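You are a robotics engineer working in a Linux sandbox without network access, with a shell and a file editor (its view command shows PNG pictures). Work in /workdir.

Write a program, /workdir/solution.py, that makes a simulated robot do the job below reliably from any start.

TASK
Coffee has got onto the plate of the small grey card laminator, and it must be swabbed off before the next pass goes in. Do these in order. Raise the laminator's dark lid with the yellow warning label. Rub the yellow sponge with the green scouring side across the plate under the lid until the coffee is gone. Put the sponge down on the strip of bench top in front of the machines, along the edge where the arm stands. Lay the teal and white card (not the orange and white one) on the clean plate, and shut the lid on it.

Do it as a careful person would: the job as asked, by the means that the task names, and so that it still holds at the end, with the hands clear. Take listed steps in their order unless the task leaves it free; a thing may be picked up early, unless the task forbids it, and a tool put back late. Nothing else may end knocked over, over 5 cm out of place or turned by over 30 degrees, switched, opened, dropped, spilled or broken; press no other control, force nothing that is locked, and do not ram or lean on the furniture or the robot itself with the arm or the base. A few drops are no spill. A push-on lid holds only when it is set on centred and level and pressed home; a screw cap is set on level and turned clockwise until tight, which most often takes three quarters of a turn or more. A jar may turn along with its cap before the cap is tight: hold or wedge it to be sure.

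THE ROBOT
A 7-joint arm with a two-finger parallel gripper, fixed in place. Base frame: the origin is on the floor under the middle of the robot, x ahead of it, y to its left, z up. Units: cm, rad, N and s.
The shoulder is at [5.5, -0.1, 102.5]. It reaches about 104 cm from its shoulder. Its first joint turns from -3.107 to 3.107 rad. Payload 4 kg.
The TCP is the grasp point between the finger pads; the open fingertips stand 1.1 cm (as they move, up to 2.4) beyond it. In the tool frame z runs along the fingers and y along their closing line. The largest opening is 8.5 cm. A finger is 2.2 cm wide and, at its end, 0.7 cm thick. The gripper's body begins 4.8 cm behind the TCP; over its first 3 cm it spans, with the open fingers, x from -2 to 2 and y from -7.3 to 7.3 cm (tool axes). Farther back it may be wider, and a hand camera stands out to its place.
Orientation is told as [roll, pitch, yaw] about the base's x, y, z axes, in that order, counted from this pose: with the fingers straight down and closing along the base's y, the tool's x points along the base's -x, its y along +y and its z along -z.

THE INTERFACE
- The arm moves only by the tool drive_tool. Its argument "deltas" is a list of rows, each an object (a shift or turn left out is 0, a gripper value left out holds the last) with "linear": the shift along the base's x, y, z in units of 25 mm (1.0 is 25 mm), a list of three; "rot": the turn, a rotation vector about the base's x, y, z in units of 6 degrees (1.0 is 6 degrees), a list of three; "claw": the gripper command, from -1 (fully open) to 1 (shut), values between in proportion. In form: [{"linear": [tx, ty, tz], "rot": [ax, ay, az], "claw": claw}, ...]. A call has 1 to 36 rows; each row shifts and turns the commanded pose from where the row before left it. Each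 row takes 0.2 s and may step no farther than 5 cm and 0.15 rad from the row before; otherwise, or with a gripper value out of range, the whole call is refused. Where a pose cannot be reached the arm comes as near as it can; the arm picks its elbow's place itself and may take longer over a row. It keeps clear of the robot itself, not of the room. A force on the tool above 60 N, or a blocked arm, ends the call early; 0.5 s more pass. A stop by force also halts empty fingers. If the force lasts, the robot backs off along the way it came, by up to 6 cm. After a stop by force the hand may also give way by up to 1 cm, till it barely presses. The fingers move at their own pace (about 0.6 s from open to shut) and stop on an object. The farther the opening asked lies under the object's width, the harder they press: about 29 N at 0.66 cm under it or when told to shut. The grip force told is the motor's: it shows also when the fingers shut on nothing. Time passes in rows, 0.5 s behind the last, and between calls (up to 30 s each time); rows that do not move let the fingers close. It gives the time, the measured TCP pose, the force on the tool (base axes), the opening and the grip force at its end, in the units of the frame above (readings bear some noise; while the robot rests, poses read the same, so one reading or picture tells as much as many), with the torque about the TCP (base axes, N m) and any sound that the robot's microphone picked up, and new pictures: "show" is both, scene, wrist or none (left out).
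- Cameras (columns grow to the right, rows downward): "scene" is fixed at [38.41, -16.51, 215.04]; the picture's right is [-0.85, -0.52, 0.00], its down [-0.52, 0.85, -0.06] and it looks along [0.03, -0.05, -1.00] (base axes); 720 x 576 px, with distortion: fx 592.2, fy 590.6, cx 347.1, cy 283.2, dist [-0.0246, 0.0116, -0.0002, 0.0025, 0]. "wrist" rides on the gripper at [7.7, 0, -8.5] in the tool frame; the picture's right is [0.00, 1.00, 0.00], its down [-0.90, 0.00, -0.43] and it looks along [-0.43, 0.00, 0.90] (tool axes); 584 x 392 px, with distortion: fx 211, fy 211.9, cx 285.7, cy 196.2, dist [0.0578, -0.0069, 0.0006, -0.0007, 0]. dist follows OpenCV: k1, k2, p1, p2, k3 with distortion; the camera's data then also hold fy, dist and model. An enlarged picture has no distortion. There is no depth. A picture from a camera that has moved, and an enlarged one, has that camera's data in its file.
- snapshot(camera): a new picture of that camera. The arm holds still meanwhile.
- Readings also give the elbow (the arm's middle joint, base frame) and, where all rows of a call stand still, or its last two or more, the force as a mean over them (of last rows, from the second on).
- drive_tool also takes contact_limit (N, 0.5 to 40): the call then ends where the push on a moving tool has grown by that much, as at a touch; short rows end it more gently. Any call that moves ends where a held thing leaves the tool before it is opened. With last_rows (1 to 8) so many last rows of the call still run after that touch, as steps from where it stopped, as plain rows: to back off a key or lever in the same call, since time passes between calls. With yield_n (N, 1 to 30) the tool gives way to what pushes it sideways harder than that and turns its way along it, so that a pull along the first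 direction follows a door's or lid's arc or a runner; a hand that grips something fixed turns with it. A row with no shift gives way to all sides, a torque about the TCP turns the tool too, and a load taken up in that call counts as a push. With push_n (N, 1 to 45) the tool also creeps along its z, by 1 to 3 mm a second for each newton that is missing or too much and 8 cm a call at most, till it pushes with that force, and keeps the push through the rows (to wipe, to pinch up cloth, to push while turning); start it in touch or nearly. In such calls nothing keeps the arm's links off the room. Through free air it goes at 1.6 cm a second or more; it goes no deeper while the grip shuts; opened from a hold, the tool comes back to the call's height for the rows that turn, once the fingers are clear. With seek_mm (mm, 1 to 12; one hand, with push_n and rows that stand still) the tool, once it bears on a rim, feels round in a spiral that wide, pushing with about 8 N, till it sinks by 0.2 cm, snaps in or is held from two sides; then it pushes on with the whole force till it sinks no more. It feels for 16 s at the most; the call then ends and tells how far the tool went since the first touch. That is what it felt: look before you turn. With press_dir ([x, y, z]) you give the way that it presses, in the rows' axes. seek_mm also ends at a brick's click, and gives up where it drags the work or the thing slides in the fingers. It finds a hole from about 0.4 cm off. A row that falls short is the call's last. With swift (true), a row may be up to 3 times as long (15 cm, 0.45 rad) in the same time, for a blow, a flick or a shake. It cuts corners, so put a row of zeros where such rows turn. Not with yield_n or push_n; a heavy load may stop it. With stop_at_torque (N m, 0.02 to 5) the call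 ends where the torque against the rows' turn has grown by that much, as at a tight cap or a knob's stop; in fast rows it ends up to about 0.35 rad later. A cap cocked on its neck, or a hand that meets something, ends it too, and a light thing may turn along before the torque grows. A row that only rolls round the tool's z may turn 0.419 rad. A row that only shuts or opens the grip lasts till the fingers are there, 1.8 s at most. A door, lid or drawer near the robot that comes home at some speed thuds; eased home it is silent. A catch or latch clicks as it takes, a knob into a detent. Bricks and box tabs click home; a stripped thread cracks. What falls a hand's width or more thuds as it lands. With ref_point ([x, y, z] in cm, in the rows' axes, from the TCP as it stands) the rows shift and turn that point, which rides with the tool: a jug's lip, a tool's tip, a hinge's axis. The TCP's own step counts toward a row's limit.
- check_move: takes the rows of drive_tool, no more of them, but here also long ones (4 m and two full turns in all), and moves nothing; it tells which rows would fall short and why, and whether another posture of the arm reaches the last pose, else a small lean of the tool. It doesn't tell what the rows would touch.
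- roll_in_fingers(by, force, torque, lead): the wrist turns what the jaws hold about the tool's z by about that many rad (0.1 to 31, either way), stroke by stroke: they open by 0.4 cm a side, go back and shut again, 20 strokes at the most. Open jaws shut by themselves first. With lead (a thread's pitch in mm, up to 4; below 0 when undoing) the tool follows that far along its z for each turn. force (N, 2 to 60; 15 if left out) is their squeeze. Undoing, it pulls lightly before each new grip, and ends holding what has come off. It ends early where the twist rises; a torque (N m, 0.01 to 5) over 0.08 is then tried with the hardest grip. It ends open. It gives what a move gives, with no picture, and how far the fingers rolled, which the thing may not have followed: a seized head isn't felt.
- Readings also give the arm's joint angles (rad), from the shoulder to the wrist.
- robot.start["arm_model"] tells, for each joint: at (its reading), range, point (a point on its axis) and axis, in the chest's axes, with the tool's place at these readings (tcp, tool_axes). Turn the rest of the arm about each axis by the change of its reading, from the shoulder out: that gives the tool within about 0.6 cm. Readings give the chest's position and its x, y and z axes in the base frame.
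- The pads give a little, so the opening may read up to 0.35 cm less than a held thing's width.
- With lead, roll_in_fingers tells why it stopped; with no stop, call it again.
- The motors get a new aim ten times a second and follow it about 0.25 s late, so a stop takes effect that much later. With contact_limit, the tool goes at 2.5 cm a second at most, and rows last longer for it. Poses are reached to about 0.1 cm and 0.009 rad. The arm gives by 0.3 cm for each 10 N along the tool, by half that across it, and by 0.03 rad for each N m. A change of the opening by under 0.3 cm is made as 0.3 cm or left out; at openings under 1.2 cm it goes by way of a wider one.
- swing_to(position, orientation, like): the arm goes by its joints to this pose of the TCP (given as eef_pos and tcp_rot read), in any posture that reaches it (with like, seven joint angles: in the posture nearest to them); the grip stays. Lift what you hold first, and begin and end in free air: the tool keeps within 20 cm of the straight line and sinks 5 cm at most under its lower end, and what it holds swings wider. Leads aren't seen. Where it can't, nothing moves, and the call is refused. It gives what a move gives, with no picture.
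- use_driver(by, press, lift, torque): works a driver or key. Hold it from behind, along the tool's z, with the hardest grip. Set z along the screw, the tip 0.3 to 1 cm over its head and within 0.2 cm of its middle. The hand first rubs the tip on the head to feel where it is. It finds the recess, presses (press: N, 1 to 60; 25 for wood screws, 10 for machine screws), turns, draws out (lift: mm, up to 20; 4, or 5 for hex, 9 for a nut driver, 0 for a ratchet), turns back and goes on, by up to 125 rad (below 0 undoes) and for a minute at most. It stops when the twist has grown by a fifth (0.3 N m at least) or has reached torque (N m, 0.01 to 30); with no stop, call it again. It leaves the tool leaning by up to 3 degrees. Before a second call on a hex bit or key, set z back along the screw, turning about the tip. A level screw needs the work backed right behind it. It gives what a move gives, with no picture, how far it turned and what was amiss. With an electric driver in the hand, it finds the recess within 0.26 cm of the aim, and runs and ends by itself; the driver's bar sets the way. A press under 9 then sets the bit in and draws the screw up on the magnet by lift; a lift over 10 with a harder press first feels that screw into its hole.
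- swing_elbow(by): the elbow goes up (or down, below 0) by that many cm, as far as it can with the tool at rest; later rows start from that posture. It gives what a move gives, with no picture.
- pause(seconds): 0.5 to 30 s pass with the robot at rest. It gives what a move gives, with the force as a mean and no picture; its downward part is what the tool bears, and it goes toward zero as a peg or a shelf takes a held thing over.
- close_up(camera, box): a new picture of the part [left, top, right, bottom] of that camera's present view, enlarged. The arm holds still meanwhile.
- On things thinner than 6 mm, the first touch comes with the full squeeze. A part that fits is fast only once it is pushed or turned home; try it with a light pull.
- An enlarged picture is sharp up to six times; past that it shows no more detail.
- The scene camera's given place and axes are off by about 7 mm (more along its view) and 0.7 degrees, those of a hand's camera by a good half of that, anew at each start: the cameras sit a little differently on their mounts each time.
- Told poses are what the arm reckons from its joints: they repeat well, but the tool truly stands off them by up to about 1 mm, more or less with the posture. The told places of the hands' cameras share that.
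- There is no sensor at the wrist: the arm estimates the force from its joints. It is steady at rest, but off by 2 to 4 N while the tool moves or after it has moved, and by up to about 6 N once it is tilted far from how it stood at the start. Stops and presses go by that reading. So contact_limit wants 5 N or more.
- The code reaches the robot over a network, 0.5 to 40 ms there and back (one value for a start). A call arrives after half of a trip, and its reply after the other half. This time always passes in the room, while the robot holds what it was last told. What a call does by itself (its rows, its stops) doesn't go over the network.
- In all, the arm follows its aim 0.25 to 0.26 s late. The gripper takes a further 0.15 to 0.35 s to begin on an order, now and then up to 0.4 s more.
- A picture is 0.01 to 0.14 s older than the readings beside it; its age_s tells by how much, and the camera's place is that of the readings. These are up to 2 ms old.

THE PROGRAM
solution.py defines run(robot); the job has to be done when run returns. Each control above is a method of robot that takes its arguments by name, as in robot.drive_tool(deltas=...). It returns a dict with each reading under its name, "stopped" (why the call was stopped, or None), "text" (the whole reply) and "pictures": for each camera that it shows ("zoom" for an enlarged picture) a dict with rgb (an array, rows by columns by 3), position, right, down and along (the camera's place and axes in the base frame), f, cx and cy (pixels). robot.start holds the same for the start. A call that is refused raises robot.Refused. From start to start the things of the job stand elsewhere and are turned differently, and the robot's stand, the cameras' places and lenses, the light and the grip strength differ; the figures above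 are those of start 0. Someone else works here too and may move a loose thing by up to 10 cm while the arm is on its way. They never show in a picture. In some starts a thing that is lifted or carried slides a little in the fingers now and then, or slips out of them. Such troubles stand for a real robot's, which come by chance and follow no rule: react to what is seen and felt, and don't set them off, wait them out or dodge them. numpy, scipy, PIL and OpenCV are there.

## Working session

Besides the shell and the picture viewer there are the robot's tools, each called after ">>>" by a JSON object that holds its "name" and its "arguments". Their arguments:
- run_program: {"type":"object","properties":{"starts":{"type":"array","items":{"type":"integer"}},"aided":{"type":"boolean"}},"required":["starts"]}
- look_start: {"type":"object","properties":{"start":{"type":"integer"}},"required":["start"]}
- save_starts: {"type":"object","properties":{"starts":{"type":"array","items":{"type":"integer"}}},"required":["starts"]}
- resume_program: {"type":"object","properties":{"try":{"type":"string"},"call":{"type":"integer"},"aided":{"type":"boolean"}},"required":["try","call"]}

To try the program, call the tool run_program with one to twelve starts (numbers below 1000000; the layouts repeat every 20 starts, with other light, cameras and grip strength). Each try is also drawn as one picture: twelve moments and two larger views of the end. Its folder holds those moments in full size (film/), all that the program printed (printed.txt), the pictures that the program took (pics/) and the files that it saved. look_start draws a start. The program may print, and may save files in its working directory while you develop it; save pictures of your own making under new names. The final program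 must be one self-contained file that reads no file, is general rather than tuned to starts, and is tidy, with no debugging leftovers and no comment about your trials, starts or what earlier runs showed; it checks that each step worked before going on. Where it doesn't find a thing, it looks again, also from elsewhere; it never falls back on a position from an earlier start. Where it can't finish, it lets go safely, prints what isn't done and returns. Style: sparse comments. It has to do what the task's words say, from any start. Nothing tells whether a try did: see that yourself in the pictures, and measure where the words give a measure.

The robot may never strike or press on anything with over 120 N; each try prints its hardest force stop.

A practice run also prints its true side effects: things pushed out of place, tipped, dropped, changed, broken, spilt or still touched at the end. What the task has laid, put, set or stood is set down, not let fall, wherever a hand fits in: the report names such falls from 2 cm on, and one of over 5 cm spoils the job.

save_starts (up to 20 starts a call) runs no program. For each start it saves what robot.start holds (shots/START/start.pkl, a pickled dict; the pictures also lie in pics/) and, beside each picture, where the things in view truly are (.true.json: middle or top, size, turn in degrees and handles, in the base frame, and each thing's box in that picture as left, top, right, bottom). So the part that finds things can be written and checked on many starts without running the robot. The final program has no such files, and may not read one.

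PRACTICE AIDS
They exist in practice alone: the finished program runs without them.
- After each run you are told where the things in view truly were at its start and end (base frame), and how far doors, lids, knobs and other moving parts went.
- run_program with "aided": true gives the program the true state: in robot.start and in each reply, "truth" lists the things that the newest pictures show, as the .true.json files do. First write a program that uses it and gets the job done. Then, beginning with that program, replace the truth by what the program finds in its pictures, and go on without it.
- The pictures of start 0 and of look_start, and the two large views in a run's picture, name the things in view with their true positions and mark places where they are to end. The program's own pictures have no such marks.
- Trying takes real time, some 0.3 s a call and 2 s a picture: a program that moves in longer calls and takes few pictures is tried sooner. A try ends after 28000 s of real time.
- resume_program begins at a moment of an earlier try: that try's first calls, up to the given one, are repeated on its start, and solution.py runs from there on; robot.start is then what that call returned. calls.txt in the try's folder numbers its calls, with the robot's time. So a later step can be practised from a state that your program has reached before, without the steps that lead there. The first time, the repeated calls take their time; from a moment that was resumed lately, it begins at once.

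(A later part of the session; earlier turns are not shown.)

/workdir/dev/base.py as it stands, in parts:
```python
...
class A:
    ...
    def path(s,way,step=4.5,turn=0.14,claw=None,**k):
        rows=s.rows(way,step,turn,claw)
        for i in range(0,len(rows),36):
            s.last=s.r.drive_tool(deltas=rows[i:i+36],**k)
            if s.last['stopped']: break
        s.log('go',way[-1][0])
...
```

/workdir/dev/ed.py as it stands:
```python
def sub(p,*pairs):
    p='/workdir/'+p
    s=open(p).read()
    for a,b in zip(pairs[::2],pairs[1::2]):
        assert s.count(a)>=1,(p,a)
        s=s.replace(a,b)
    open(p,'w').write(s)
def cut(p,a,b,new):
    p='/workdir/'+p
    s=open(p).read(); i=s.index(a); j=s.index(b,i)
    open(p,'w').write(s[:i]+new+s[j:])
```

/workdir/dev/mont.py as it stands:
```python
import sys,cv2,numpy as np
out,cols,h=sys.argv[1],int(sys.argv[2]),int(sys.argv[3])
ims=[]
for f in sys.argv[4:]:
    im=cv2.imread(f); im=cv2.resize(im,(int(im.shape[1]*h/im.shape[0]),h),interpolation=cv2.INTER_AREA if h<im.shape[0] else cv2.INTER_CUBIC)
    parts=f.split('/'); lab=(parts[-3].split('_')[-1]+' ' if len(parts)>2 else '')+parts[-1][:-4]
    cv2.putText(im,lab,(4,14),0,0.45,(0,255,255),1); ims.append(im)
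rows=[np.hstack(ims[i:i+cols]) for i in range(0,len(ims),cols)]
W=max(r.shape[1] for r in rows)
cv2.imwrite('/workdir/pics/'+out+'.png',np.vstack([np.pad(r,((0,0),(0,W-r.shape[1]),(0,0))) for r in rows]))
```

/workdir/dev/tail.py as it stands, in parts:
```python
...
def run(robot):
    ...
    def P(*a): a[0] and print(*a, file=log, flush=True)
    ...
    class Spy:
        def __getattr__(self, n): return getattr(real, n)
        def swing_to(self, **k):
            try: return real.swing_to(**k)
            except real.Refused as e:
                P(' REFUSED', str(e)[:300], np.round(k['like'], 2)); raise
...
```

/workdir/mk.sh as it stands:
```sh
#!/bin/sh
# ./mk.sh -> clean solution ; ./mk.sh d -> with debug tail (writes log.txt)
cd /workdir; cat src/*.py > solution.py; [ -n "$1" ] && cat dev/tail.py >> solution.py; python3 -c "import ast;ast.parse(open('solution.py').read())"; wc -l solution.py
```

```bash
cd /workdir && sed -n '160,176p;186,192p' runs/026_start319/calls.txt | tr '\n' ';'; python3 - <<'E'
import sys; sys.path.insert(0,'/workdir/dev')
from ed import sub
sub('dev/tail.py',"""        def swing_to(self, **k):
""","""        def drive_tool(self, **k):
            before = S['arm'].joints if 'arm' in S else None
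            r = real.drive_tool(**k)
            if 'its limit' in (r['stopped'] or ''): P('FORCE', k, before, r['text'])
            return r
        def swing_to(self, **k):
""")
E
./mk.sh d; python3 dev/mont.py a 3 380 runs/026_start319/pics/{167,178,181}_*.png
```

```text
160 263.6 s swing_to;161 264.6 s pause;162 264.6 s close_up;163 266.4 s swing_to;164 267.5 s pause;165 267.5 s snapshot;166 272.5 s swing_to;167 273.7 s drive_tool;168 274.6 s drive_tool;169 275.6 s pause;170 275.7 s close_up;171 276.4 s drive_tool;172 279.6 s drive_tool;173 280.4 s drive_tool;174 285.1 s drive_tool;175 286.7 s drive_tool;176 287.6 s drive_tool;186 303.3 s drive_tool;187 306.6 s drive_tool;188 307.3 s drive_tool;189 309.9 s drive_tool;190 311.4 s drive_tool;191 312.3 s drive_tool;192 313.7 s drive_tool;1283 solution.py
```

View /workdir/pics/a.png

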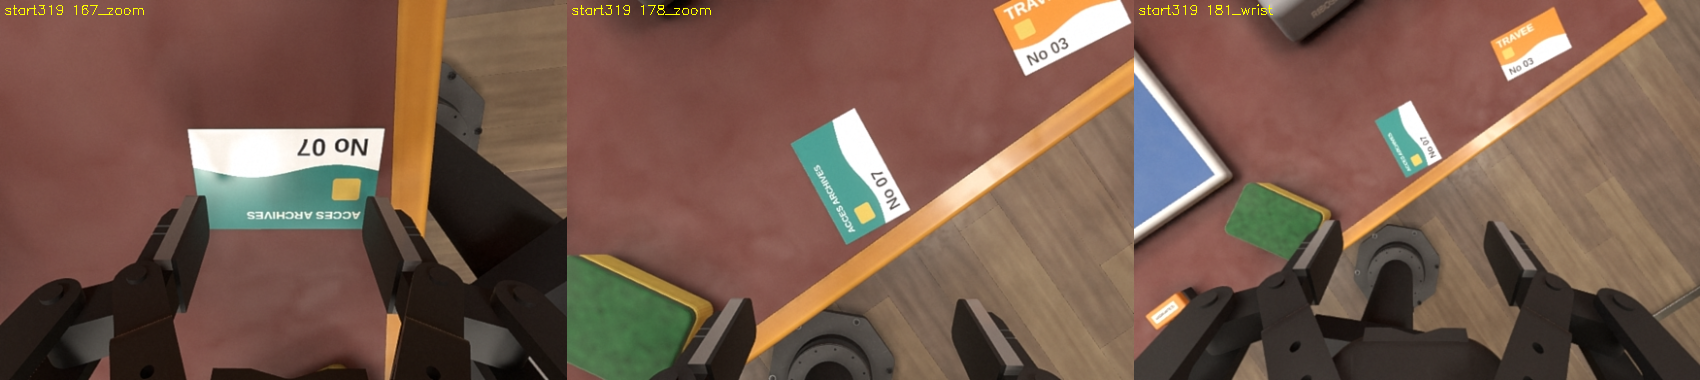

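>>> {"name": "run_program", "arguments": {"starts": [319]}}

```text
start 319: the program ran to its end; ended at 372 s after 220 calls; force stops 0; side effects: none; picture: runs/027_start319/film.png
truly, at the start (base frame, cm): card laminator hot lid middle [17.8, -71.5, 94.9], turned to -0.0 degrees (shut 0.0, open 95.0); sponge middle [12.0, -39.9, 89.6]; archive pass middle [2.6, -45.5, 88.0], turned -51.0 degrees; laminator plate top [17.7, -71.4, 93.5], turned -135.0 degrees; staple cartridge middle [25.8, -25.8, 88.9], turned -133.0 degrees; electric stapler staple key middle [55.9, -38.9, 100.8], slid to -0.0 (shut 0.0, open 0.2); cancelling perforator lever middle [70.9, -20.0, 122.0], turned to -0.0 degrees (shut 0.0, open 52.0); electric stapler middle [44.6, -43.1, 94.2], turned -135.0 degrees
truly, at the end (base frame, cm): card laminator hot lid middle [17.7, -71.5, 94.9], turned to -0.0 degrees (shut 0.0, open 95.0); sponge middle [14.9, -38.1, 89.6]; binding bench front top [65.4, 12.4, 88.0], turned -135.0 degrees; laminator plate top [17.7, -71.4, 93.5], turned -135.0 degrees; staple cartridge middle [25.8, -25.8, 88.9], turned -133.0 degrees; card laminator power switch middle [2.8, -72.7, 91.0], slid to 0.0 (shut 0.0, open 1.2); card laminator middle [14.5, -75.3, 91.8], turned -135.0 degrees; shelf card middle [-12.4, -65.4, 88.0], turned -144.0 degrees; card laminator start key middle [6.9, -77.9, 93.8], slid to -0.0 (shut 0.0, open 0.2)
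truly, parts that move: card laminator hot lid turns from 0 (shut) to 95 (open) degrees: -0 at the start, -0 to 92.7 on the way, -0 at the end; electric stapler staple key slides from 0 (shut) to 2 (open) mm: -0 at the start, -0 to -0 on the way, -0 at the end; cancelling perforator lever turns from 0 (shut) to 52 (open) degrees: -0 at the start, -0 to -0 on the way, -0 at the end; card laminator power switch slides from 0 (shut) to 12 (open) mm: 0 at the start, 0 to 0 on the way, 0 at the end; card laminator start key slides from 0 (shut) to 2 (open) mm: -0 at the start, -0 to -0 on the way, -0 at the end; electric stapler magazine cover turns from 0 (shut) to 95 (open) degrees: -0 at the start, -0 to -0 on the way, -0 at the end; cancelling perforator ram slides from 0 (shut) to 33 (open) mm: -0 at the start, -0 to -0 on the way, -0 at the end; cover drawer slides from 0 (shut) to 343 (open) mm: 0 at the start, 0 to 0 on the way, 0 at the end
The job is done.
```

```bash
cd /workdir && sed -n '134,139p;153,158p' runs/026_start319/calls.txt | tr '\n' ';'; cat > solution.py <<'E'
def run(robot):
    print({k: v for k, v in robot.start.items() if k not in ('pictures', 'arm_model')})
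    raise SystemError("probe only")
E
```

```text
134 224.0 s close_up;135 224.8 s drive_tool;136 227.6 s drive_tool;137 228.3 s drive_tool;138 229.2 s drive_tool;139 230.6 s drive_tool;153 250.5 s drive_tool;154 253.3 s drive_tool;155 254.1 s drive_tool;156 254.9 s drive_tool;157 256.2 s drive_tool;158 257.2 s drive_tool;
```

>>> {"name": "resume_program", "arguments": {"try": "026_start319", "call": 138, "aided": true}}

```text
start 319: the program crashed; ended at 233 s after 0 calls; force stops 0; side effects: pass card is still touched; picture: runs/028_start319/film.png
truly, at the start (base frame, cm): card laminator hot lid middle [17.8, -71.5, 94.9], turned to -0.0 degrees (shut 0.0, open 95.0); sponge middle [12.0, -39.9, 89.6]; archive pass middle [2.6, -45.5, 88.0], turned -51.0 degrees; laminator plate top [17.7, -71.4, 93.5], turned -135.0 degrees; staple cartridge middle [25.8, -25.8, 88.9], turned -133.0 degrees; electric stapler staple key middle [55.9, -38.9, 100.8], slid to -0.0 (shut 0.0, open 0.2); cancelling perforator lever middle [70.9, -20.0, 122.0], turned to -0.0 degrees (shut 0.0, open 52.0); electric stapler middle [44.6, -43.1, 94.2], turned -135.0 degrees
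truly, at the end (base frame, cm): card laminator hot lid middle [22.1, -75.9, 102.8], turned to 92.4 degrees (shut 0.0, open 95.0); sponge middle [14.6, -38.4, 89.6]; binding bench front top [65.4, 12.4, 88.0], turned -135.0 degrees; archive pass middle [0.9, -51.4, 88.0], turned -77.0 degrees; laminator plate top [17.7, -71.4, 93.5], turned -135.0 degrees; shelf card middle [-12.4, -65.4, 88.0], turned -144.0 degrees; card laminator power switch middle [2.8, -72.7, 91.0], slid to 0.0 (shut 0.0, open 1.2); card laminator start key middle [6.9, -77.9, 93.8], slid to -0.0 (shut 0.0, open 0.2); card laminator middle [14.5, -75.3, 91.8], turned -135.0 degrees; staple cartridge middle [25.8, -25.8, 88.9], turned -133.0 degrees
truly, parts that move: card laminator hot lid turns from 0 (shut) to 95 (open) degrees: -0 at the start, -0 to 92.4 on the way, 92.4 at the end; electric stapler staple key slides from 0 (shut) to 2 (open) mm: -0 at the start, -0 to -0 on the way, -0 at the end; cancelling perforator lever turns from 0 (shut) to 52 (open) degrees: -0 at the start, -0 to -0 on the way, -0 at the end; card laminator power switch slides from 0 (shut) to 12 (open) mm: 0 at the start, 0 to 0 on the way, 0 at the end; card laminator start key slides from 0 (shut) to 2 (open) mm: -0 at the start, -0 to -0 on the way, -0 at the end; electric stapler magazine cover turns from 0 (shut) to 95 (open) degrees: -0 at the start, -0 to -0 on the way, -0 at the end; cancelling perforator ram slides from 0 (shut) to 33 (open) mm: -0 at the start, -0 to -0 on the way, -0 at the end
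ip_force: 1.7\njoint angles: [-1.564, 0.623, 0.178, 1.478, -0.122, 1.049, -1.154]\nelbow: [5.59, -24.69, 136.6]\njoints allow a turn about the tool's z of: [2.618, -5.061]\nchest position: [0.01, 0.03, 102.48]\nchest axes: [[1.0, 0.0, 0.0], [0.0, 1.0, -0.0001], [0.0, 0.0001, 1.0]]", 'time': 233.2, 'eef_pos': [0.94, -51.51, 89.89], 'tcp_rot': [-0.001, -0.002, 0.218], 'contact_force': [2.5, 1.8, 4.1], 'torque': [0.08, 0.19, -0.09], 'width': 6.36, 'grip_force': 1.7, 'joint angles': [-1.564, 0.623, 0.178, 1.478, -0.122, 1.049, -1.154], 'elbow': [5.59, -24.69, 136.6], "joints allow a turn about the tool's z of": [2.618, -5.061], 'chest position': [0.01, 0.03, 102.48], 'chest axes': [[1.0, 0.0, 0.0], [0.0, 1.0, -0.0001], [0.0, 0.0001, 1.0]], 'truth': [{'name': 'card laminator hot lid', 'centre': [22.1, -75.9, 102.8], 'handles': [[22.8, -76.5, 110.5]], 'moves': 'turns', 'axis': [0.71, 0.71, 0.0], 'pivot': [22.6, -76.4, 95.9], 'now': 92.4, 'shut_open': [0.0, 95.0]}, {'name': 'sponge', 'centre': [14.6, -38.4, 89.6], 'corners': [[18.1, -42.5, 88.3], [19.8, -36.7, 88.3], [11.1, -34.3, 88.3], [9.5, -40.1, 88.3]], 'top_z': 91.2}, {'name': 'archive pass', 'centre': [0.9, -51.4, 88.0], 'size': [8.6, 5.4, 0.1], 'yaw': -77.0, 'tilt': 0, 'foot_top_z': [88.0, 88.1]}, {'name': 'laminator plate', 'top': [17.7, -71.4, 93.5], 'size': [10.4, 9.0], 'yaw': -135.0}, {'name': 'shelf card', 'centre': [-12.4, -65.4, 88.0], 'size': [8.6, 5.4, 0.1], 'yaw': -144.0, 'tilt': 0, 'foot_top_z': [88.0, 88.1]}, {'name': 'card laminator power switch', 'centre': [2.8, -72.7, 91.0], 'handles': [[2.8, -72.6, 91.0]], 'moves': 'slides', 'axis': [-0.71, -0.71, 0.0], 'now': 0.0, 'shut_open': [0.0, 1.2]}, {'name': 'card laminator start key', 'centre': [6.9, -77.9, 93.8], 'handles': [[6.9, -77.9, 94.0]], 'moves': 'slides',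 'axis': [0.0, 0.0, -1.0], 'now': -0.0, 'shut_open': [0.0, 0.2]}, {'name': 'card laminator', 'centre': [14.5, -75.3, 91.8], 'size': [25.0, 19.0, 7.7], 'yaw': -135.0, 'tilt': 0, 'foot_top_z': [88.0, 95.7]}, {'name': 'staple cartridge', 'centre': [25.8, -25.8, 88.9], 'size': [4.2, 2.2, 1.8], 'yaw': -133.0, 'tilt': 0, 'foot_top_z': [88.0, 89.8]}]}
Traceback (most recent call last):
  File "solution.py", line 3, in run
    raise SystemError("probe only")
SystemError: probe only
```

```bash
cd /workdir && cat > solution.py <<'E'
import numpy as np, time
def run(robot):
    log=open('log.txt','w'); rng=np.random.default_rng(0)
    def go(d,spin,n,**k):
        return robot.drive_tool(deltas=[{'linear':(np.array(d)/2.5/n).tolist(),'rot':[0,0,spin/6/n]}]*n,**k)
    home=np.array(robot.start['eef_pos']); yaw=robot.start['tcp_rot'][2]; stops=0
    for i in range(150):
        a=np.radians(45+rng.normal()*40); d=np.array([np.cos(a),np.sin(a),0])*1.5; spin=-rng.uniform(2,9)
        time.sleep(rng.uniform(0,0.1))
        for s in (1,-1):
            r=go(s*d,s*spin,3,contact_limit=20)
            print(i,s,round(np.degrees(a)),round(spin),r['eef_pos'],r['contact_force'],r['width'],r['stopped'],file=log,flush=True)
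            if r['stopped']:
                stops+=1; print(r['text'],file=log)
                go(home-r['eef_pos']-[0,0,0.23],np.degrees(yaw-r['tcp_rot'][2]),6); break
        if i%2:
            go([0,0,0.6],0,1); go([0,0,-0.35],0,4); go([0,0,-0.25],0,1)
    print('stops',stops)
E
```

```text
(no output)
```

>>> {"name": "resume_program", "arguments": {"try": "026_start319", "call": 137}}

```text
start 319: the program ran to its end; ended at 814 s after 527 calls; force stops 0; side effects: none; picture: runs/029_start319/film.png
truly, at the start (base frame, cm): card laminator hot lid middle [17.8, -71.5, 94.9], turned to -0.0 degrees (shut 0.0, open 95.0); sponge middle [12.0, -39.9, 89.6]; archive pass middle [2.6, -45.5, 88.0], turned -51.0 degrees; laminator plate top [17.7, -71.4, 93.5], turned -135.0 degrees; staple cartridge middle [25.8, -25.8, 88.9], turned -133.0 degrees; electric stapler staple key middle [55.9, -38.9, 100.8], slid to -0.0 (shut 0.0, open 0.2); cancelling perforator lever middle [70.9, -20.0, 122.0], turned to -0.0 degrees (shut 0.0, open 52.0); electric stapler middle [44.6, -43.1, 94.2], turned -135.0 degrees
truly, at the end (base frame, cm): card laminator hot lid middle [22.1, -75.9, 102.8], turned to 92.4 degrees (shut 0.0, open 95.0); sponge middle [14.6, -38.4, 89.6]; binding bench front top [65.4, 12.4, 88.0], turned -135.0 degrees; archive pass middle [4.6, -47.0, 88.0], turned -63.0 degrees; laminator plate top [17.7, -71.4, 93.5], turned -135.0 degrees; shelf card middle [-12.4, -65.4, 88.0], turned -144.0 degrees; card laminator power switch middle [2.8, -72.7, 91.0], slid to 0.0 (shut 0.0, open 1.2); card laminator start key middle [6.9, -77.9, 93.8], slid to -0.0 (shut 0.0, open 0.2); card laminator middle [14.5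, -75.3, 91.8], turned -135.0 degrees; staple cartridge middle [25.8, -25.8, 88.9], turned -133.0 degrees
truly, parts that move: card laminator hot lid turns from 0 (shut) to 95 (open) degrees: -0 at the start, -0 to 92.4 on the way, 92.4 at the end; electric stapler staple key slides from 0 (shut) to 2 (open) mm: -0 at the start, -0 to -0 on the way, -0 at the end; cancelling perforator lever turns from 0 (shut) to 52 (open) degrees: -0 at the start, -0 to -0 on the way, -0 at the end; card laminator power switch slides from 0 (shut) to 12 (open) mm: 0 at the start, 0 to 0 on the way, 0 at the end; card laminator start key slides from 0 (shut) to 2 (open) mm: -0 at the start, -0 to -0 on the way, -0 at the end; electric stapler magazine cover turns from 0 (shut) to 95 (open) degrees: -0 at the start, -0 to -0 on the way, -0 at the end; cancelling perforator ram slides from 0 (shut) to 33 (open) mm: -0 at the start, -0 to -0 on the way, -0 at the end
stops 2
```

```bash
cd /workdir && grep -c . runs/029_start319/log.txt; grep -A12 'stopped' runs/029_start319/log.txt | head -40 | cut -c1-400; sed -n '1~25p' runs/029_start319/log.txt | cut -c1-150
```

```text
326
46 -1 87 -5 [1.06, -51.19, 89.89] [-1.6, 2.2, 2.0] 6.28 stopped in row 3: the held thing left the tool; the commanded pose is now the measured one
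time: 414.5
eef_pos: [1.06, -51.19, 89.89]
tcp_rot: [0.009, 0.0, 0.667]
contact_force: [-1.6, 2.2, 2.0]
torque: [-0.33, -0.19, 0.04]
width: 6.28
grip_force: 0.6
joint angles: [-1.625, 0.62, 0.066, 1.48, -0.037, 1.049, -0.777]
elbow: [4.11, -24.41, 136.72]
joints allow a turn about the tool's z of: [2.967, -4.712]
chest position: [0.01, 0.02, 102.48]
chest axes: [[1.0, 0.0, 0.0], [0.0, 1.0, -0.0001], [0.0, 0.0001, 1.0]]
stopped in row 3: the held thing left the tool; the commanded pose is now the measured one
47 1 -50 -8 [1.85, -52.45, 89.86] [-2.3, 4.0, 5.5] 6.36 None
47 -1 -50 -8 [1.06, -51.45, 89.87] [0.7, -0.7, 4.0] 6.31 None
48 1 62 -8 [1.63, -50.14, 89.86] [-1.4, -1.9, 4.8] 6.31 None
48 -1 62 -8 [1.02, -51.26, 89.88] [2.9, 4.0, 6.0] 6.31 None
49 1 58 -5 [1.72, -50.21, 89.87] [-1.1, -2.1, 5.3] 6.31 None
49 -1 58 -5 [1.05, -51.27, 89.87] [3.5, 3.1, 5.5] 6.31 None
50 1 41 -5 [2.03, -50.43, 89.87] [-2.9, -0.9, 3.8] 6.31 None
50 -1 41 -5 [1.11, -51.29, 89.85] [2.0, 2.9, 5.7] 6.31 None
51 1 33 -4 [2.07, -50.62, 89.87] [-3.2, -1.0, 5.7] 6.31 None
51 -1 33 -4 [1.09, -51.3, 89.83] [2.7, 2.2, 5.7] 6.31 None
52 1 25 -3 [2.2, -50.82, 89.84] [-2.3, -1.7, 2.9] 6.31 None
52 -1 25 -3 [1.15, -51.31, 89.83] [3.0, 2.3, 6.3] 6.31 None
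--
94 -1 15 -5 [1.12, -51.46, 90.01] [0.7, 0.2, -0.1] 6.31 stopped in row 3: the held thing left the tool; the commanded pose is now the measured one
time: 605.2
eef_pos: [1.12, -51.46, 90.01]
tcp_rot: [0.002, 0.0, 0.672]
contact_force: [0.7, 0.2, -0.1]
torque: [-0.18, 0.04, -0.01]
width: 6.31
grip_force: 0.1
joint angles: [-1.627, 0.62, 0.066, 1.475, -0.042, 1.047, -0.768]
elbow: [4.1, -24.4, 136.7]
joints allow a turn about the tool's z of: [2.967, -4.712]
chest position: [0.01, 0.02, 102.48]
chest axes: [[1.0, 0.0, 0.0], [0.0, 1.0, 0.0], [0.0, 0.0, 1.0]]
0 1 50 -4 [1.87, -50.2, 89.87] [-2.7, -0.9, 3.8] 6.36 None
12 -1 19 -8 [1.08, -51.37, 89.89] [2.1, 2.7, 4.4] 6.36 None
25 1 68 -6 [1.49, -50.0, 90.01] [0.8, -1.4, 3.1] 6.0 None
37 -1 60 -7 [1.11, -51.28, 89.86] [1.0, 4.5, 6.9] 6.36 None
grip_force: 0.6
56 1 43 -6 [1.96, -50.51, 89.86] [-5.3, -1.2, 5.8] 6.31 None
68 -1 20 -6 [1.23, -51.35, 89.85] [3.6, 2.4, 6.6] 6.36 None
81 1 -79 -8 [1.26, -52.84, 89.83] [-0.7, 4.6, 8.6] 6.36 None
93 -1 6 -6 [1.11, -51.44, 89.98] [2.7, 1.9, 7.0] 6.0 None
99 -1 71 -7 [1.16, -51.48, 89.98] [1.0, 0.8, -0.7] 6.31 None
112 1 33 -6 [2.39, -50.7, 89.93] [-1.5, 0.6, -0.2] 6.31 None
124 -1 6 -7 [1.12, -51.5, 89.85] [1.8, 0.0, 0.1] 6.31 None
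137 1 -9 -6 [2.55, -51.72, 89.82] [-2.0, 1.4, -0.3] 6.31 None
149 -1 42 -3 [1.27, -51.45, 89.79] [2.8, 1.0, 2.8] 6.31 None
```

```bash
cd /workdir && cat > solution.py <<'E'
import numpy as np, time
def run(robot):
    log=open('log.txt','w'); rng=np.random.default_rng(1)
    def rows(d,spin,n): return [{'linear':(np.array(d)/2.5/n).tolist(),'rot':[0,0,spin/6/n]}]*n
    def go(d,spin,n,**k): return robot.drive_tool(deltas=rows(d,spin,n),**k)
    r=go([0,0,2.2],0,5); stops=[]; home=np.array([1.1,-51.4,0])
    for i in range(90):
        robot.drive_tool(deltas=[{'claw':-1}]); r=robot.drive_tool(deltas=[{'claw':1-2*6.3/8.5}],show='wrist' if i==0 else 'none')
        c=[t for t in r['truth'] if t['name']=='archive pass'][0]
        dy=(c['yaw']+90-np.degrees(r['tcp_rot'][2])+90)%180-90
        go(np.array(c['centre'][:2]+[90.6])-r['eef_pos'],dy,4)
        r=go([0,0,-1.3],0,14,contact_limit=7)
        go([0,0,-0.25],0,1)
        a=np.radians(45+rng.normal()*5); d=np.array([np.cos(a),np.sin(a),0])*5; s=-1 if r['tcp_rot'][2]>0.45 else 1
        time.sleep(rng.uniform(0,0.05))
        r=robot.drive_tool(deltas=rows(d,s*10,10)+rows((home-r['eef_pos'])*[1,1,0]-d,s*15,12),contact_limit=20)
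        print(i,c['centre'],c['yaw'],r['eef_pos'],r['contact_force'],r['width'],r['stopped'],file=log,flush=True)
        if r['stopped']: stops.append((i,r['stopped'][:70]))
        go([0,0,1],0,4); go([0,0,1.2],0,1)
    print('stops',stops)
E
```

```text
(no output)
```

>>> {"name": "resume_program", "arguments": {"try": "026_start319", "call": 137, "aided": true}}

```text
start 319: the program ran to its end; ended at 1564 s after 721 calls; force stops 0; side effects: none; picture: runs/030_start319/film.png
truly, at the start (base frame, cm): card laminator hot lid middle [17.8, -71.5, 94.9], turned to -0.0 degrees (shut 0.0, open 95.0); sponge middle [12.0, -39.9, 89.6]; archive pass middle [2.6, -45.5, 88.0], turned -51.0 degrees; laminator plate top [17.7, -71.4, 93.5], turned -135.0 degrees; staple cartridge middle [25.8, -25.8, 88.9], turned -133.0 degrees; electric stapler staple key middle [55.9, -38.9, 100.8], slid to -0.0 (shut 0.0, open 0.2); cancelling perforator lever middle [70.9, -20.0, 122.0], turned to -0.0 degrees (shut 0.0, open 52.0); electric stapler middle [44.6, -43.1, 94.2], turned -135.0 degrees
truly, at the end (base frame, cm): card laminator hot lid middle [22.1, -75.9, 102.8], turned to 92.4 degrees (shut 0.0, open 95.0); sponge middle [14.6, -38.4, 89.6]; binding bench front top [65.4, 12.4, 88.0], turned -135.0 degrees; archive pass middle [1.4, -51.4, 88.0], turned -51.0 degrees; laminator plate top [17.7, -71.4, 93.5], turned -135.0 degrees; shelf card middle [-12.4, -65.4, 88.0], turned -144.0 degrees; card laminator power switch middle [2.8, -72.7, 91.0], slid to 0.0 (shut 0.0, open 1.2); card laminator start key middle [6.9, -77.9, 93.8], slid to -0.0 (shut 0.0, open 0.2); card laminator middle [14.5, -75.3, 91.8], turned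 -135.0 degrees; staple cartridge middle [25.8, -25.8, 88.9], turned -133.0 degrees
truly, parts that move: card laminator hot lid turns from 0 (shut) to 95 (open) degrees: -0 at the start, -0 to 92.4 on the way, 92.4 at the end; electric stapler staple key slides from 0 (shut) to 2 (open) mm: -0 at the start, -0 to -0 on the way, -0 at the end; cancelling perforator lever turns from 0 (shut) to 52 (open) degrees: -0 at the start, -0 to -0 on the way, -0 at the end; card laminator power switch slides from 0 (shut) to 12 (open) mm: 0 at the start, 0 to 0 on the way, 0 at the end; card laminator start key slides from 0 (shut) to 2 (open) mm: -0 at the start, -0 to -0 on the way, -0 at the end
stops []
```

```bash
cd /workdir && grep -B1 -A1 'stopped' runs/030_start319/log.txt | head -30 | cut -c1-250; sed -n '1~15p' runs/030_start319/log.txt | cut -c1-150; ./mk.sh d
```

```text
0 [1.0, -51.3, 88.0] -51.0 [1.12, -51.48, 89.91] [1.9, 3.8, 4.7] 6.36 None
15 [1.3, -51.2, 88.0] -76.0 [1.18, -51.32, 89.89] [3.6, 3.7, 6.6] 6.4 None
30 [1.3, -51.6, 88.0] -53.0 [1.23, -51.39, 89.89] [3.0, 3.2, 3.3] 6.36 None
45 [1.1, -51.3, 88.0] -78.0 [1.22, -51.32, 89.87] [3.5, 2.6, 5.3] 6.4 None
60 [1.2, -51.7, 88.0] -55.0 [1.09, -51.39, 89.9] [2.0, 4.5, 4.8] 6.4 None
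75 [1.1, -51.3, 88.0] -77.0 [1.25, -51.31, 89.87] [2.3, 2.3, 7.8] 6.4 None
1283 solution.py
```

```bash
cd /workdir && ./mk.sh && tail -32 solution.py && grep -n '#' solution.py; grep -nE 'open\(|truth|print\(|imwrite|pickle' solution.py; python3 -m pyflakes solution.py 2>&1 | head; python3 - <<'E'
import ast,re
src=open('/workdir/solution.py').read(); t=ast.parse(src)
names=[n.name for n in ast.walk(t) if isinstance(n,(ast.FunctionDef,ast.ClassDef))]+re.findall(r'\b[A-Z][A-Z_]{2,}\b',src)
print('used once:',sorted({n for n in names if len(re.findall(r'\b'+n+r'\b',src))<2}))
print('longest line',max(map(len,src.split('\n'))))
E
```

```text
1223 solution.py
def let_go_safely(arm, eyes):
    """Lower what is held until it bears, open the fingers and back off."""
    if arm.load and eyes.edge.inset(arm.pose[0]) > 0:
        arm.move(shifted(arm.pose, (2 - arm.pose[0][2]) * UP), step=0.3, limit=6)
    arm.grip(min(arm.opening + 2.0, FULLY_OPEN))
    arm.move(backed(arm.pose, 6), step=1.0)


def run(robot):
    arm = Arm(robot)
    eyes = Eyes(robot, arm)
    lid, sponge, card = Lid(arm, eyes), Sponge(arm, eyes), Card(arm, eyes)
    steps = [("find the laminator", eyes.survey),
             ("raise the lid", lid.lift),
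             ("find the bench's front edge", eyes.survey_edge),
             ("swab the plate", sponge.swab),
             ("put the sponge down", sponge.put_away),
             ("lay the card on the plate", card.lay),
             ("shut the lid", lid.shut),
             ("see that the sponge still lies in its place", sponge.put_away)]
    for number, (_, step) in enumerate(steps):
        try:
            step()
        except (Unfinished, robot.Refused) as reason:
            print(f"Stopped, as {reason}. Not done: {', '.join(name for name, _ in steps[number:])}.")
            break
    else:
        print("The job is done.")
    if arm.reply["grip_force"] > 2:
        let_go_safely(arm, eyes)
    if arm.obstacles:
        arm.swing(arm.raised(arm.joints))
951:                # It has crept or come loose in the fingers: take a new hold while the plate bears it.
1216:            print(f"Stopped, as {reason}. Not done: {', '.join(name for name, _ in steps[number:])}.")
1219:        print("The job is done.")
python3.13: No module named pyflakes
used once: ['BORDER_CONSTANT', 'BORDER_REPLICATE', 'CHAIN_APPROX_SIMPLE', 'INTER_LINEAR', 'INTER_NEAREST', 'RETR_LIST', 'run']
longest line 121
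```

>>> {"name": "run_program", "arguments": {"starts": [1400,1401,1402,1403,1404,1405,1406,1407,1408,1409]}}

```text
start 1400: the program ran to its end; ended at 353 s after 205 calls; force stops 0; side effects: none; picture: runs/031_start1400/film.png
truly, at the start (base frame, cm): card laminator hot lid middle [24.8, -71.5, 94.9], turned to -0.0 degrees (shut 0.0, open 95.0); sponge middle [16.3, -43.6, 89.6]; binding bench front top [72.5, 12.4, 88.0], turned -135.0 degrees; archive pass middle [5.5, -49.3, 88.0], turned 176.0 degrees; laminator plate top [24.8, -71.4, 93.5], turned -135.0 degrees; staple cartridge middle [32.9, -25.8, 88.9], turned -133.0 degrees
truly, at the end (base frame, cm): card laminator hot lid middle [24.8, -71.5, 94.9], turned to -0.0 degrees (shut 0.0, open 95.0); sponge middle [19.0, -41.5, 89.6]; binding bench front top [72.5, 12.4, 88.0], turned -135.0 degrees; laminator plate top [24.8, -71.4, 93.5], turned -135.0 degrees; card laminator power switch middle [9.9, -72.6, 91.0], slid to 0.0 (shut 0.0, open 1.2); staple cartridge middle [32.9, -25.8, 88.9], turned -133.0 degrees; card laminator start key middle [14.0, -77.9, 93.8], slid to -0.0 (shut 0.0, open 0.2); card laminator middle [21.6, -75.3, 91.8], turned -135.0 degrees; shelf card middle [-5.3, -65.4, 88.0], turned -144.0 degrees
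truly, parts that move: card laminator hot lid turns from 0 (shut) to 95 (open) degrees: -0 at the start, -0 to 91.6 on the way, -0 at the end; card laminator power switch slides from 0 (shut) to 12 (open) mm: 0 at the start, 0 to 0 on the way, 0 at the end; card laminator start key slides from 0 (shut) to 2 (open) mm: -0 at the start, -0 to -0 on the way, -0 at the end; cover drawer slides from 0 (shut) to 343 (open) mm: 0 at the start, 0 to 0 on the way, 0 at the end; electric stapler magazine cover turns from 0 (shut) to 95 (open) degrees: -0 at the start, -0 to -0 on the way, -0 at the end; pencil drawer slides from 0 (shut) to 343 (open) mm: 0 at the start, 0 to 0 on the way, 0 at the end; electric stapler staple key slides from 0 (shut) to 2 (open) mm: -0 at the start, -0 to -0 on the way, -0 at the end
The job is done.

start 1401: the program ran to its end; ended at 355 s after 207 calls; force stops 0; side effects: none; picture: runs/031_start1401/film.png
truly, at the start (base frame, cm): card laminator hot lid middle [21.3, -68.0, 94.9], turned to -0.0 degrees (shut 0.0, open 95.0); sponge middle [13.7, -36.2, 89.6]; binding bench front top [68.9, 15.9, 88.0], turned -135.0 degrees; archive pass middle [8.2, -53.6, 88.0], turned -106.0 degrees; laminator plate top [21.2, -67.9, 93.5], turned -135.0 degrees; staple cartridge middle [29.3, -22.3, 88.9], turned -133.0 degrees; cancelling perforator lever middle [74.4, -16.4, 122.0], turned to -0.0 degrees (shut 0.0, open 52.0); electric stapler staple key middle [59.4, -35.3, 100.8], slid to -0.0 (shut 0.0, open 0.2); electric stapler middle [48.1, -39.6, 94.2], turned -135.0 degrees
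truly, at the end (base frame, cm): card laminator hot lid middle [21.3, -67.9, 94.9], turned to -0.0 degrees (shut 0.0, open 95.0); sponge middle [13.2, -39.8, 89.6]; binding bench front top [68.9, 15.9, 88.0], turned -135.0 degrees; laminator plate top [21.2, -67.9, 93.5], turned -135.0 degrees; card laminator power switch middle [6.3, -69.1, 91.0], slid to 0.0 (shut 0.0, open 1.2); shelf card middle [-8.8, -61.9, 88.0], turned -144.0 degrees; card laminator start key middle [10.5, -74.4, 93.8], slid to -0.0 (shut 0.0, open 0.2); card laminator middle [18.0, -71.7, 91.8], turned -135.0 degrees; staple cartridge middle [29.3, -22.3, 88.9], turned -133.0 degrees
truly, parts that move: card laminator hot lid turns from 0 (shut) to 95 (open) degrees: -0 at the start, -0 to 91.4 on the way, -0 at the end; cancelling perforator lever turns from 0 (shut) to 52 (open) degrees: -0 at the start, -0 to -0 on the way, -0 at the end; electric stapler staple key slides from 0 (shut) to 2 (open) mm: -0 at the start, -0 to -0 on the way, -0 at the end; card laminator power switch slides from 0 (shut) to 12 (open) mm: 0 at the start, 0 to 0 on the way, 0 at the end; card laminator start key slides from 0 (shut) to 2 (open) mm: -0 at the start, -0 to -0 on the way, -0 at the end; cover drawer slides from 0 (shut) to 343 (open) mm: 0 at the start, 0 to 0 on the way, 0 at the end; electric stapler magazine cover turns from 0 (shut) to 95 (open) degrees: -0 at the start, -0 to -0 on the way, -0 at the end; pencil drawer slides from 0 (shut) to 343 (open) mm: 0 at the start, 0 to 0 on the way, 0 at the end
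The job is done.

start 1402: the program ran to its end; ended at 433 s after 263 calls; force stops 0; side effects: pass card tipped; picture: runs/031_start1402/film.png
truly, at the start (base frame, cm): card laminator hot lid middle [17.8, -78.6, 94.9], turned to -0.0 degrees (shut 0.0, open 95.0); sponge middle [12.8, -55.4, 89.6]; binding bench front top [65.4, 5.3, 88.0], turned -135.0 degrees; archive pass middle [7.8, -47.5, 88.0], turned -159.0 degrees; laminator plate top [17.7, -78.5, 93.5], turned -135.0 degrees; staple cartridge middle [25.8, -32.9, 88.9], turned -133.0 degrees
truly, at the end (base frame, cm): card laminator hot lid middle [17.7, -78.5, 94.9], turned to -0.0 degrees (shut 0.0, open 95.0); sponge middle [19.2, -40.7, 89.6]; binding bench front top [65.4, 5.3, 88.0], turned -135.0 degrees; laminator plate top [17.6, -78.5, 93.5], turned -135.0 degrees; staple cartridge middle [25.8, -32.9, 88.9], turned -133.0 degrees; electric stapler middle [44.5, -50.2, 94.2], turned -135.0 degrees; electric stapler staple key middle [55.9, -46.0, 100.8], slid to -0.0 (shut 0.0, open 0.2); card laminator power switch middle [2.8, -79.7, 91.0], slid to 0.0 (shut 0.0, open 1.2)
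truly, parts that move: card laminator hot lid turns from 0 (shut) to 95 (open) degrees: -0 at the start, -0 to 93.1 on the way, -0 at the end; card laminator start key slides from 0 (shut) to 2 (open) mm: -0 at the start, -0 to -0 on the way, -0 at the end; cover drawer slides from 0 (shut) to 343 (open) mm: 0 at the start, 0 to 0 on the way, 0 at the end; card laminator power switch slides from 0 (shut) to 12 (open) mm: 0 at the start, 0 to 0 on the way, 0 at the end; electric stapler magazine cover turns from 0 (shut) to 95 (open) degrees: -0 at the start, -0 to -0 on the way, -0 at the end; pencil drawer slides from 0 (shut) to 343 (open) mm: 0 at the start, 0 to 0 on the way, 0 at the end; electric stapler staple key slides from 0 (shut) to 2 (open) mm: -0 at the start, -0 to -0 on the way, -0 at the end
The job is done.

start 1403: the program ran to its end; ended at 340 s after 200 calls; force stops 0; side effects: none; picture: runs/031_start1403/film.png
truly, at the start (base frame, cm): card laminator hot lid middle [21.3, -75.0, 94.9], turned to -0.0 degrees (shut 0.0, open 95.0); sponge middle [19.3, -40.8, 89.6]; binding bench front top [68.9, 8.9, 88.0], turned -135.0 degrees; archive pass middle [4.0, -53.6, 88.0], turned -59.0 degrees; laminator plate top [21.2, -74.9, 93.5], turned -135.0 degrees
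truly, at the end (base frame, cm): card laminator hot lid middle [21.3, -75.0, 94.9], turned to -0.0 degrees (shut 0.0, open 95.0); sponge middle [15.4, -44.8, 89.6]; binding bench front top [68.9, 8.9, 88.0], turned -135.0 degrees; laminator plate top [21.2, -74.9, 93.5], turned -135.0 degrees; staple cartridge middle [29.4, -29.3, 88.9], turned -133.0 degrees; card laminator power switch middle [6.3, -76.2, 91.0], slid to 0.0 (shut 0.0, open 1.2); card laminator start key middle [10.5, -81.5, 93.8], slid to -0.0 (shut 0.0, open 0.2); shelf card middle [-8.8, -68.9, 88.0], turned -144.0 degrees; card laminator middle [18.0, -78.8, 91.8], turned -135.0 degrees
truly, parts that move: card laminator hot lid turns from 0 (shut) to 95 (open) degrees: -0 at the start, -0 to 92.9 on the way, -0 at the end; card laminator power switch slides from 0 (shut) to 12 (open) mm: 0 at the start, 0 to 0 on the way, 0 at the end; card laminator start key slides from 0 (shut) to 2 (open) mm: -0 at the start, -0 to -0 on the way, -0 at the end; cover drawer slides from 0 (shut) to 343 (open) mm: 0 at the start, 0 to 0 on the way, 0 at the end; electric stapler magazine cover turns from 0 (shut) to 95 (open) degrees: -0 at the start, -0 to -0 on the way, -0 at the end; pencil drawer slides from 0 (shut) to 343 (open) mm: 0 at the start, 0 to 0 on the way, 0 at the end; electric stapler staple key slides from 0 (shut) to 2 (open) mm: -0 at the start, -0 to -0 on the way, -0 at the end
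The job is done.

start 1404: the program ran to its end; ended at 313 s after 181 calls; force stops 0; side effects: none; picture: runs/031_start1404/film.png
truly, at the start (base frame, cm): card laminator hot lid middle [21.3, -75.0, 94.9], turned to -0.0 degrees (shut 0.0, open 95.0); sponge middle [17.7, -43.3, 89.6]; binding bench front top [68.9, 8.8, 88.0], turned -135.0 degrees; archive pass middle [10.2, -60.4, 88.0], turned 127.0 degrees; laminator plate top [21.2, -75.0, 93.5], turned -135.0 degrees; staple cartridge middle [29.3, -29.3, 88.9], turned -133.0 degrees
truly, at the end (base frame, cm): card laminator hot lid middle [21.3, -75.0, 94.9], turned to -0.0 degrees (shut 0.0, open 95.0); sponge middle [13.3, -47.0, 89.6]; binding bench front top [68.9, 8.8, 88.0], turned -135.0 degrees; laminator plate top [21.2, -74.9, 93.5], turned -135.0 degrees; card laminator power switch middle [6.3, -76.2, 91.0], slid to 0.0 (shut 0.0, open 1.2); shelf card middle [-8.8, -68.9, 88.0], turned -144.0 degrees; card laminator start key middle [10.5, -81.5, 93.8], slid to -0.0 (shut 0.0, open 0.2); card laminator middle [18.0, -78.8, 91.8], turned -135.0 degrees; staple cartridge middle [29.3, -29.3, 88.9], turned -133.0 degrees
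truly, parts that move: card laminator hot lid turns from 0 (shut) to 95 (open) degrees: -0 at the start, -0 to 92.4 on the way, -0 at the end; card laminator power switch slides from 0 (shut) to 12 (open) mm: 0 at the start, 0 to 0 on the way, 0 at the end; card laminator start key slides from 0 (shut) to 2 (open) mm: -0 at the start, -0 to -0 on the way, -0 at the end; cover drawer slides from 0 (shut) to 343 (open) mm: 0 at the start, 0 to 0 on the way, 0 at the end; electric stapler magazine cover turns from 0 (shut) to 95 (open) degrees: -0 at the start, -0 to -0 on the way, -0 at the end; pencil drawer slides from 0 (shut) to 343 (open) mm: 0 at the start, 0 to 0 on the way, 0 at the end; electric stapler staple key slides from 0 (shut) to 2 (open) mm: -0 at the start, -0 to -0 on the way, -0 at the end
The job is done.

start 1405: the program ran to its end; ended at 334 s after 199 calls; force stops 0; side effects: none; picture: runs/031_start1405/film.png
truly, at the start (base frame, cm): card laminator hot lid middle [24.8, -71.5, 94.9], turned to -0.0 degrees (shut 0.0, open 95.0); sponge middle [20.0, -41.2, 89.6]; binding bench front top [72.5, 12.4, 88.0], turned -135.0 degrees; archive pass middle [1.4, -54.7, 88.0], turned 179.0 degrees; laminator plate top [24.8, -71.4, 93.5], turned -135.0 degrees
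truly, at the end (base frame, cm): card laminator hot lid middle [24.8, -71.5, 94.9], turned to -0.0 degrees (shut 0.0, open 95.0); sponge middle [16.6, -43.7, 89.6]; binding bench front top [72.5, 12.4, 88.0], turned -135.0 degrees; laminator plate top [24.7, -71.4, 93.5], turned -135.0 degrees; card laminator power switch middle [9.9, -72.7, 91.0], slid to 0.0 (shut 0.0, open 1.2); shelf card middle [-5.3, -65.4, 88.0], turned -144.0 degrees; card laminator start key middle [14.0, -77.9, 93.8], slid to -0.0 (shut 0.0, open 0.2); card laminator middle [21.6, -75.3, 91.8], turned -135.0 degrees; staple cartridge middle [32.9, -25.8, 88.9], turned -133.0 degrees
truly, parts that move: card laminator hot lid turns from 0 (shut) to 95 (open) degrees: -0 at the start, -0 to 93.3 on the way, -0 at the end; card laminator power switch slides from 0 (shut) to 12 (open) mm: 0 at the start, 0 to 0 on the way, 0 at the end; card laminator start key slides from 0 (shut) to 2 (open) mm: -0 at the start, -0 to -0 on the way, -0 at the end; cover drawer slides from 0 (shut) to 343 (open) mm: 0 at the start, 0 to 0 on the way, 0 at the end; electric stapler magazine cover turns from 0 (shut) to 95 (open) degrees: -0 at the start, -0 to -0 on the way, -0 at the end; pencil drawer slides from 0 (shut) to 343 (open) mm: 0 at the start, 0 to 0 on the way, 0 at the end; electric stapler staple key slides from 0 (shut) to 2 (open) mm: -0 at the start, -0 to -0 on the way, -0 at the end
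The job is done.

start 1406: the program ran to its end; ended at 329 s after 182 calls; force stops 0; side effects: none; picture: runs/031_start1406/film.png
truly, at the start (base frame, cm): card laminator hot lid middle [68.1, -43.0, 94.9], turned to -0.0 degrees (shut 0.0, open 95.0); sponge middle [49.2, -31.7, 89.6]; binding bench front top [42.5, 50.0, 88.0], turned -90.0 degrees; archive pass middle [43.4, -47.6, 88.0], turned -65.0 degrees; laminator plate top [68.0, -43.0, 93.5], turned -90.0 degrees; staple cartridge middle [41.5, -5.0, 88.9], turned -88.0 degrees
truly, at the end (base frame, cm): card laminator hot lid middle [68.1, -43.0, 94.9], turned to -0.0 degrees (shut 0.0, open 95.0); sponge middle [42.7, -30.5, 89.6]; binding bench front top [42.5, 50.0, 88.0], turned -90.0 degrees; laminator plate top [68.0, -43.0, 93.5], turned -90.0 degrees; card laminator power switch middle [58.3, -54.4, 91.0], slid to 0.0 (shut 0.0, open 1.2); shelf card middle [42.5, -60.0, 88.0], turned -99.0 degrees; card laminator start key middle [65.0, -55.2, 93.8], slid to -0.0 (shut 0.0, open 0.2); card laminator middle [68.5, -48.0, 91.8], turned -90.0 degrees; staple cartridge middle [41.5, -5.0, 88.9], turned -88.0 degrees; cover drawer middle [54.2, -45.1, 74.0], slid to 0.0 (shut 0.0, open 34.3)
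truly, parts that move: card laminator hot lid turns from 0 (shut) to 95 (open) degrees: -0 at the start, -0 to 93.2 on the way, -0 at the end; card laminator power switch slides from 0 (shut) to 12 (open) mm: 0 at the start, 0 to 0 on the way, 0 at the end; card laminator start key slides from 0 (shut) to 2 (open) mm: -0 at the start, -0 to -0 on the way, -0 at the end; cover drawer slides from 0 (shut) to 343 (open) mm: 0 at the start, 0 to 0 on the way, 0 at the end; electric stapler magazine cover turns from 0 (shut) to 95 (open) degrees: -0 at the start, -0 to -0 on the way, -0 at the end; pencil drawer slides from 0 (shut) to 343 (open) mm: 0 at the start, 0 to 0 on the way, 0 at the end; electric stapler staple key slides from 0 (shut) to 2 (open) mm: -0 at the start, -0 to -0 on the way, -0 at the end
The job is done.

start 1407: the program ran to its end; ended at 307 s after 180 calls; force stops 0; side effects: none; picture: runs/031_start1407/film.png
truly, at the start (base frame, cm): card laminator hot lid middle [21.3, -75.0, 94.9], turned to -0.0 degrees (shut 0.0, open 95.0); sponge middle [16.1, -51.1, 89.6]; binding bench front top [68.9, 8.8, 88.0], turned -135.0 degrees; archive pass middle [6.9, -54.7, 88.0], turned -166.0 degrees; laminator plate top [21.2, -75.0, 93.5], turned -135.0 degrees
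truly, at the end (base frame, cm): card laminator hot lid middle [21.3, -75.0, 94.9], turned to -0.0 degrees (shut 0.0, open 95.0); sponge middle [14.2, -46.3, 89.6]; binding bench front top [68.9, 8.8, 88.0], turned -135.0 degrees; laminator plate top [21.2, -74.9, 93.5], turned -135.0 degrees; card laminator power switch middle [6.3, -76.2, 91.0], slid to 0.0 (shut 0.0, open 1.2); shelf card middle [-8.8, -68.9, 88.0], turned -144.0 degrees; card laminator start key middle [10.5, -81.4, 93.8], slid to -0.0 (shut 0.0, open 0.2); staple cartridge middle [29.3, -29.3, 88.9], turned -133.0 degrees; card laminator middle [18.0, -78.8, 91.8], turned -135.0 degrees
truly, parts that move: card laminator hot lid turns from 0 (shut) to 95 (open) degrees: -0 at the start, -0 to 92.8 on the way, -0 at the end; card laminator power switch slides from 0 (shut) to 12 (open) mm: 0 at the start, 0 to 0 on the way, 0 at the end; card laminator start key slides from 0 (shut) to 2 (open) mm: -0 at the start, -0 to -0 on the way, -0 at the end; cover drawer slides from 0 (shut) to 343 (open) mm: 0 at the start, 0 to 0 on the way, 0 at the end; electric stapler magazine cover turns from 0 (shut) to 95 (open) degrees: -0 at the start, -0 to -0 on the way, -0 at the end; pencil drawer slides from 0 (shut) to 343 (open) mm: 0 at the start, 0 to 0 on the way, 0 at the end; electric stapler staple key slides from 0 (shut) to 2 (open) mm: -0 at the start, -0 to -0 on the way, -0 at the end
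The job is done.

start 1408: the program ran to its end; ended at 307 s after 179 calls; force stops 0; side effects: none; picture: runs/031_start1408/film.png
truly, at the start (base frame, cm): card laminator hot lid middle [68.1, -43.0, 94.9], turned to -0.0 degrees (shut 0.0, open 95.0); sponge middle [45.9, -35.5, 89.6]; binding bench front top [42.5, 50.0, 88.0], turned -90.0 degrees; archive pass middle [45.8, -51.4, 88.0], turned 161.0 degrees; laminator plate top [68.0, -43.0, 93.5], turned -90.0 degrees; staple cartridge middle [41.5, -5.0, 88.9], turned -88.0 degrees
truly, at the end (base frame, cm): card laminator hot lid middle [68.1, -43.0, 94.9], turned to -0.0 degrees (shut 0.0, open 95.0); sponge middle [42.7, -30.4, 89.6]; binding bench front top [42.5, 50.0, 88.0], turned -90.0 degrees; laminator plate top [68.0, -43.0, 93.5], turned -90.0 degrees; card laminator power switch middle [58.3, -54.4, 91.0], slid to 0.0 (shut 0.0, open 1.2); shelf card middle [42.5, -60.0, 88.0], turned -99.0 degrees; card laminator start key middle [65.0, -55.2, 93.8], slid to -0.0 (shut 0.0, open 0.2); card laminator middle [68.5, -48.0, 91.8], turned -90.0 degrees; staple cartridge middle [41.5, -5.0, 88.9], turned -88.0 degrees
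truly, parts that move: card laminator hot lid turns from 0 (shut) to 95 (open) degrees: -0 at the start, -0 to 92.7 on the way, -0 at the end; card laminator power switch slides from 0 (shut) to 12 (open) mm: 0 at the start, 0 to 0 on the way, 0 at the end; card laminator start key slides from 0 (shut) to 2 (open) mm: -0 at the start, -0 to -0 on the way, -0 at the end; cover drawer slides from 0 (shut) to 343 (open) mm: 0 at the start, 0 to 0 on the way, 0 at the end; electric stapler magazine cover turns from 0 (shut) to 95 (open) degrees: -0 at the start, -0 to -0 on the way, -0 at the end; pencil drawer slides from 0 (shut) to 343 (open) mm: 0 at the start, 0 to 0 on the way, 0 at the end; electric stapler staple key slides from 0 (shut) to 2 (open) mm: -0 at the start, -0 to -0 on the way, -0 at the end
The job is done.

start 1409: the program ran to its end; ended at 308 s after 178 calls; force stops 0; side effects: none; picture: runs/031_start1409/film.png
truly, at the start (base frame, cm): card laminator hot lid middle [24.8, -78.6, 94.9], turned to -0.0 degrees (shut 0.0, open 95.0); sponge middle [19.9, -47.7, 89.6]; binding bench front top [72.5, 5.3, 88.0], turned -135.0 degrees; archive pass middle [17.3, -56.1, 88.0], turned 9.0 degrees; laminator plate top [24.8, -78.5, 93.5], turned -135.0 degrees
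truly, at the end (base frame, cm): card laminator hot lid middle [24.8, -78.5, 94.9], turned to -0.0 degrees (shut 0.0, open 95.0); sponge middle [21.8, -45.5, 89.6]; binding bench front top [72.5, 5.3, 88.0], turned -135.0 degrees; laminator plate top [24.8, -78.5, 93.5], turned -135.0 degrees; staple cartridge middle [32.9, -32.9, 88.9], turned -133.0 degrees; card laminator power switch middle [9.9, -79.7, 91.0], slid to 0.0 (shut 0.0, open 1.2); card laminator middle [21.6, -82.4, 91.8], turned -135.0 degrees; card laminator start key middle [14.0, -85.0, 93.8], slid to -0.0 (shut 0.0, open 0.2); shelf card middle [-5.3, -72.5, 88.0], turned -144.0 degrees
truly, parts that move: card laminator hot lid turns from 0 (shut) to 95 (open) degrees: -0 at the start, -0 to 93.2 on the way, -0 at the end; card laminator power switch slides from 0 (shut) to 12 (open) mm: 0 at the start, 0 to 0 on the way, 0 at the end; card laminator start key slides from 0 (shut) to 2 (open) mm: -0 at the start, -0 to -0 on the way, -0 at the end; cover drawer slides from 0 (shut) to 343 (open) mm: 0 at the start, 0 to 0 on the way, 0 at the end; electric stapler magazine cover turns from 0 (shut) to 95 (open) degrees: -0 at the start, -0 to -0 on the way, -0 at the end; pencil drawer slides from 0 (shut) to 343 (open) mm: 0 at the start, 0 to 0 on the way, 0 at the end; electric stapler staple key slides from 0 (shut) to 2 (open) mm: -0 at the start, -0 to -0 on the way, -0 at the end
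The job is done.
```

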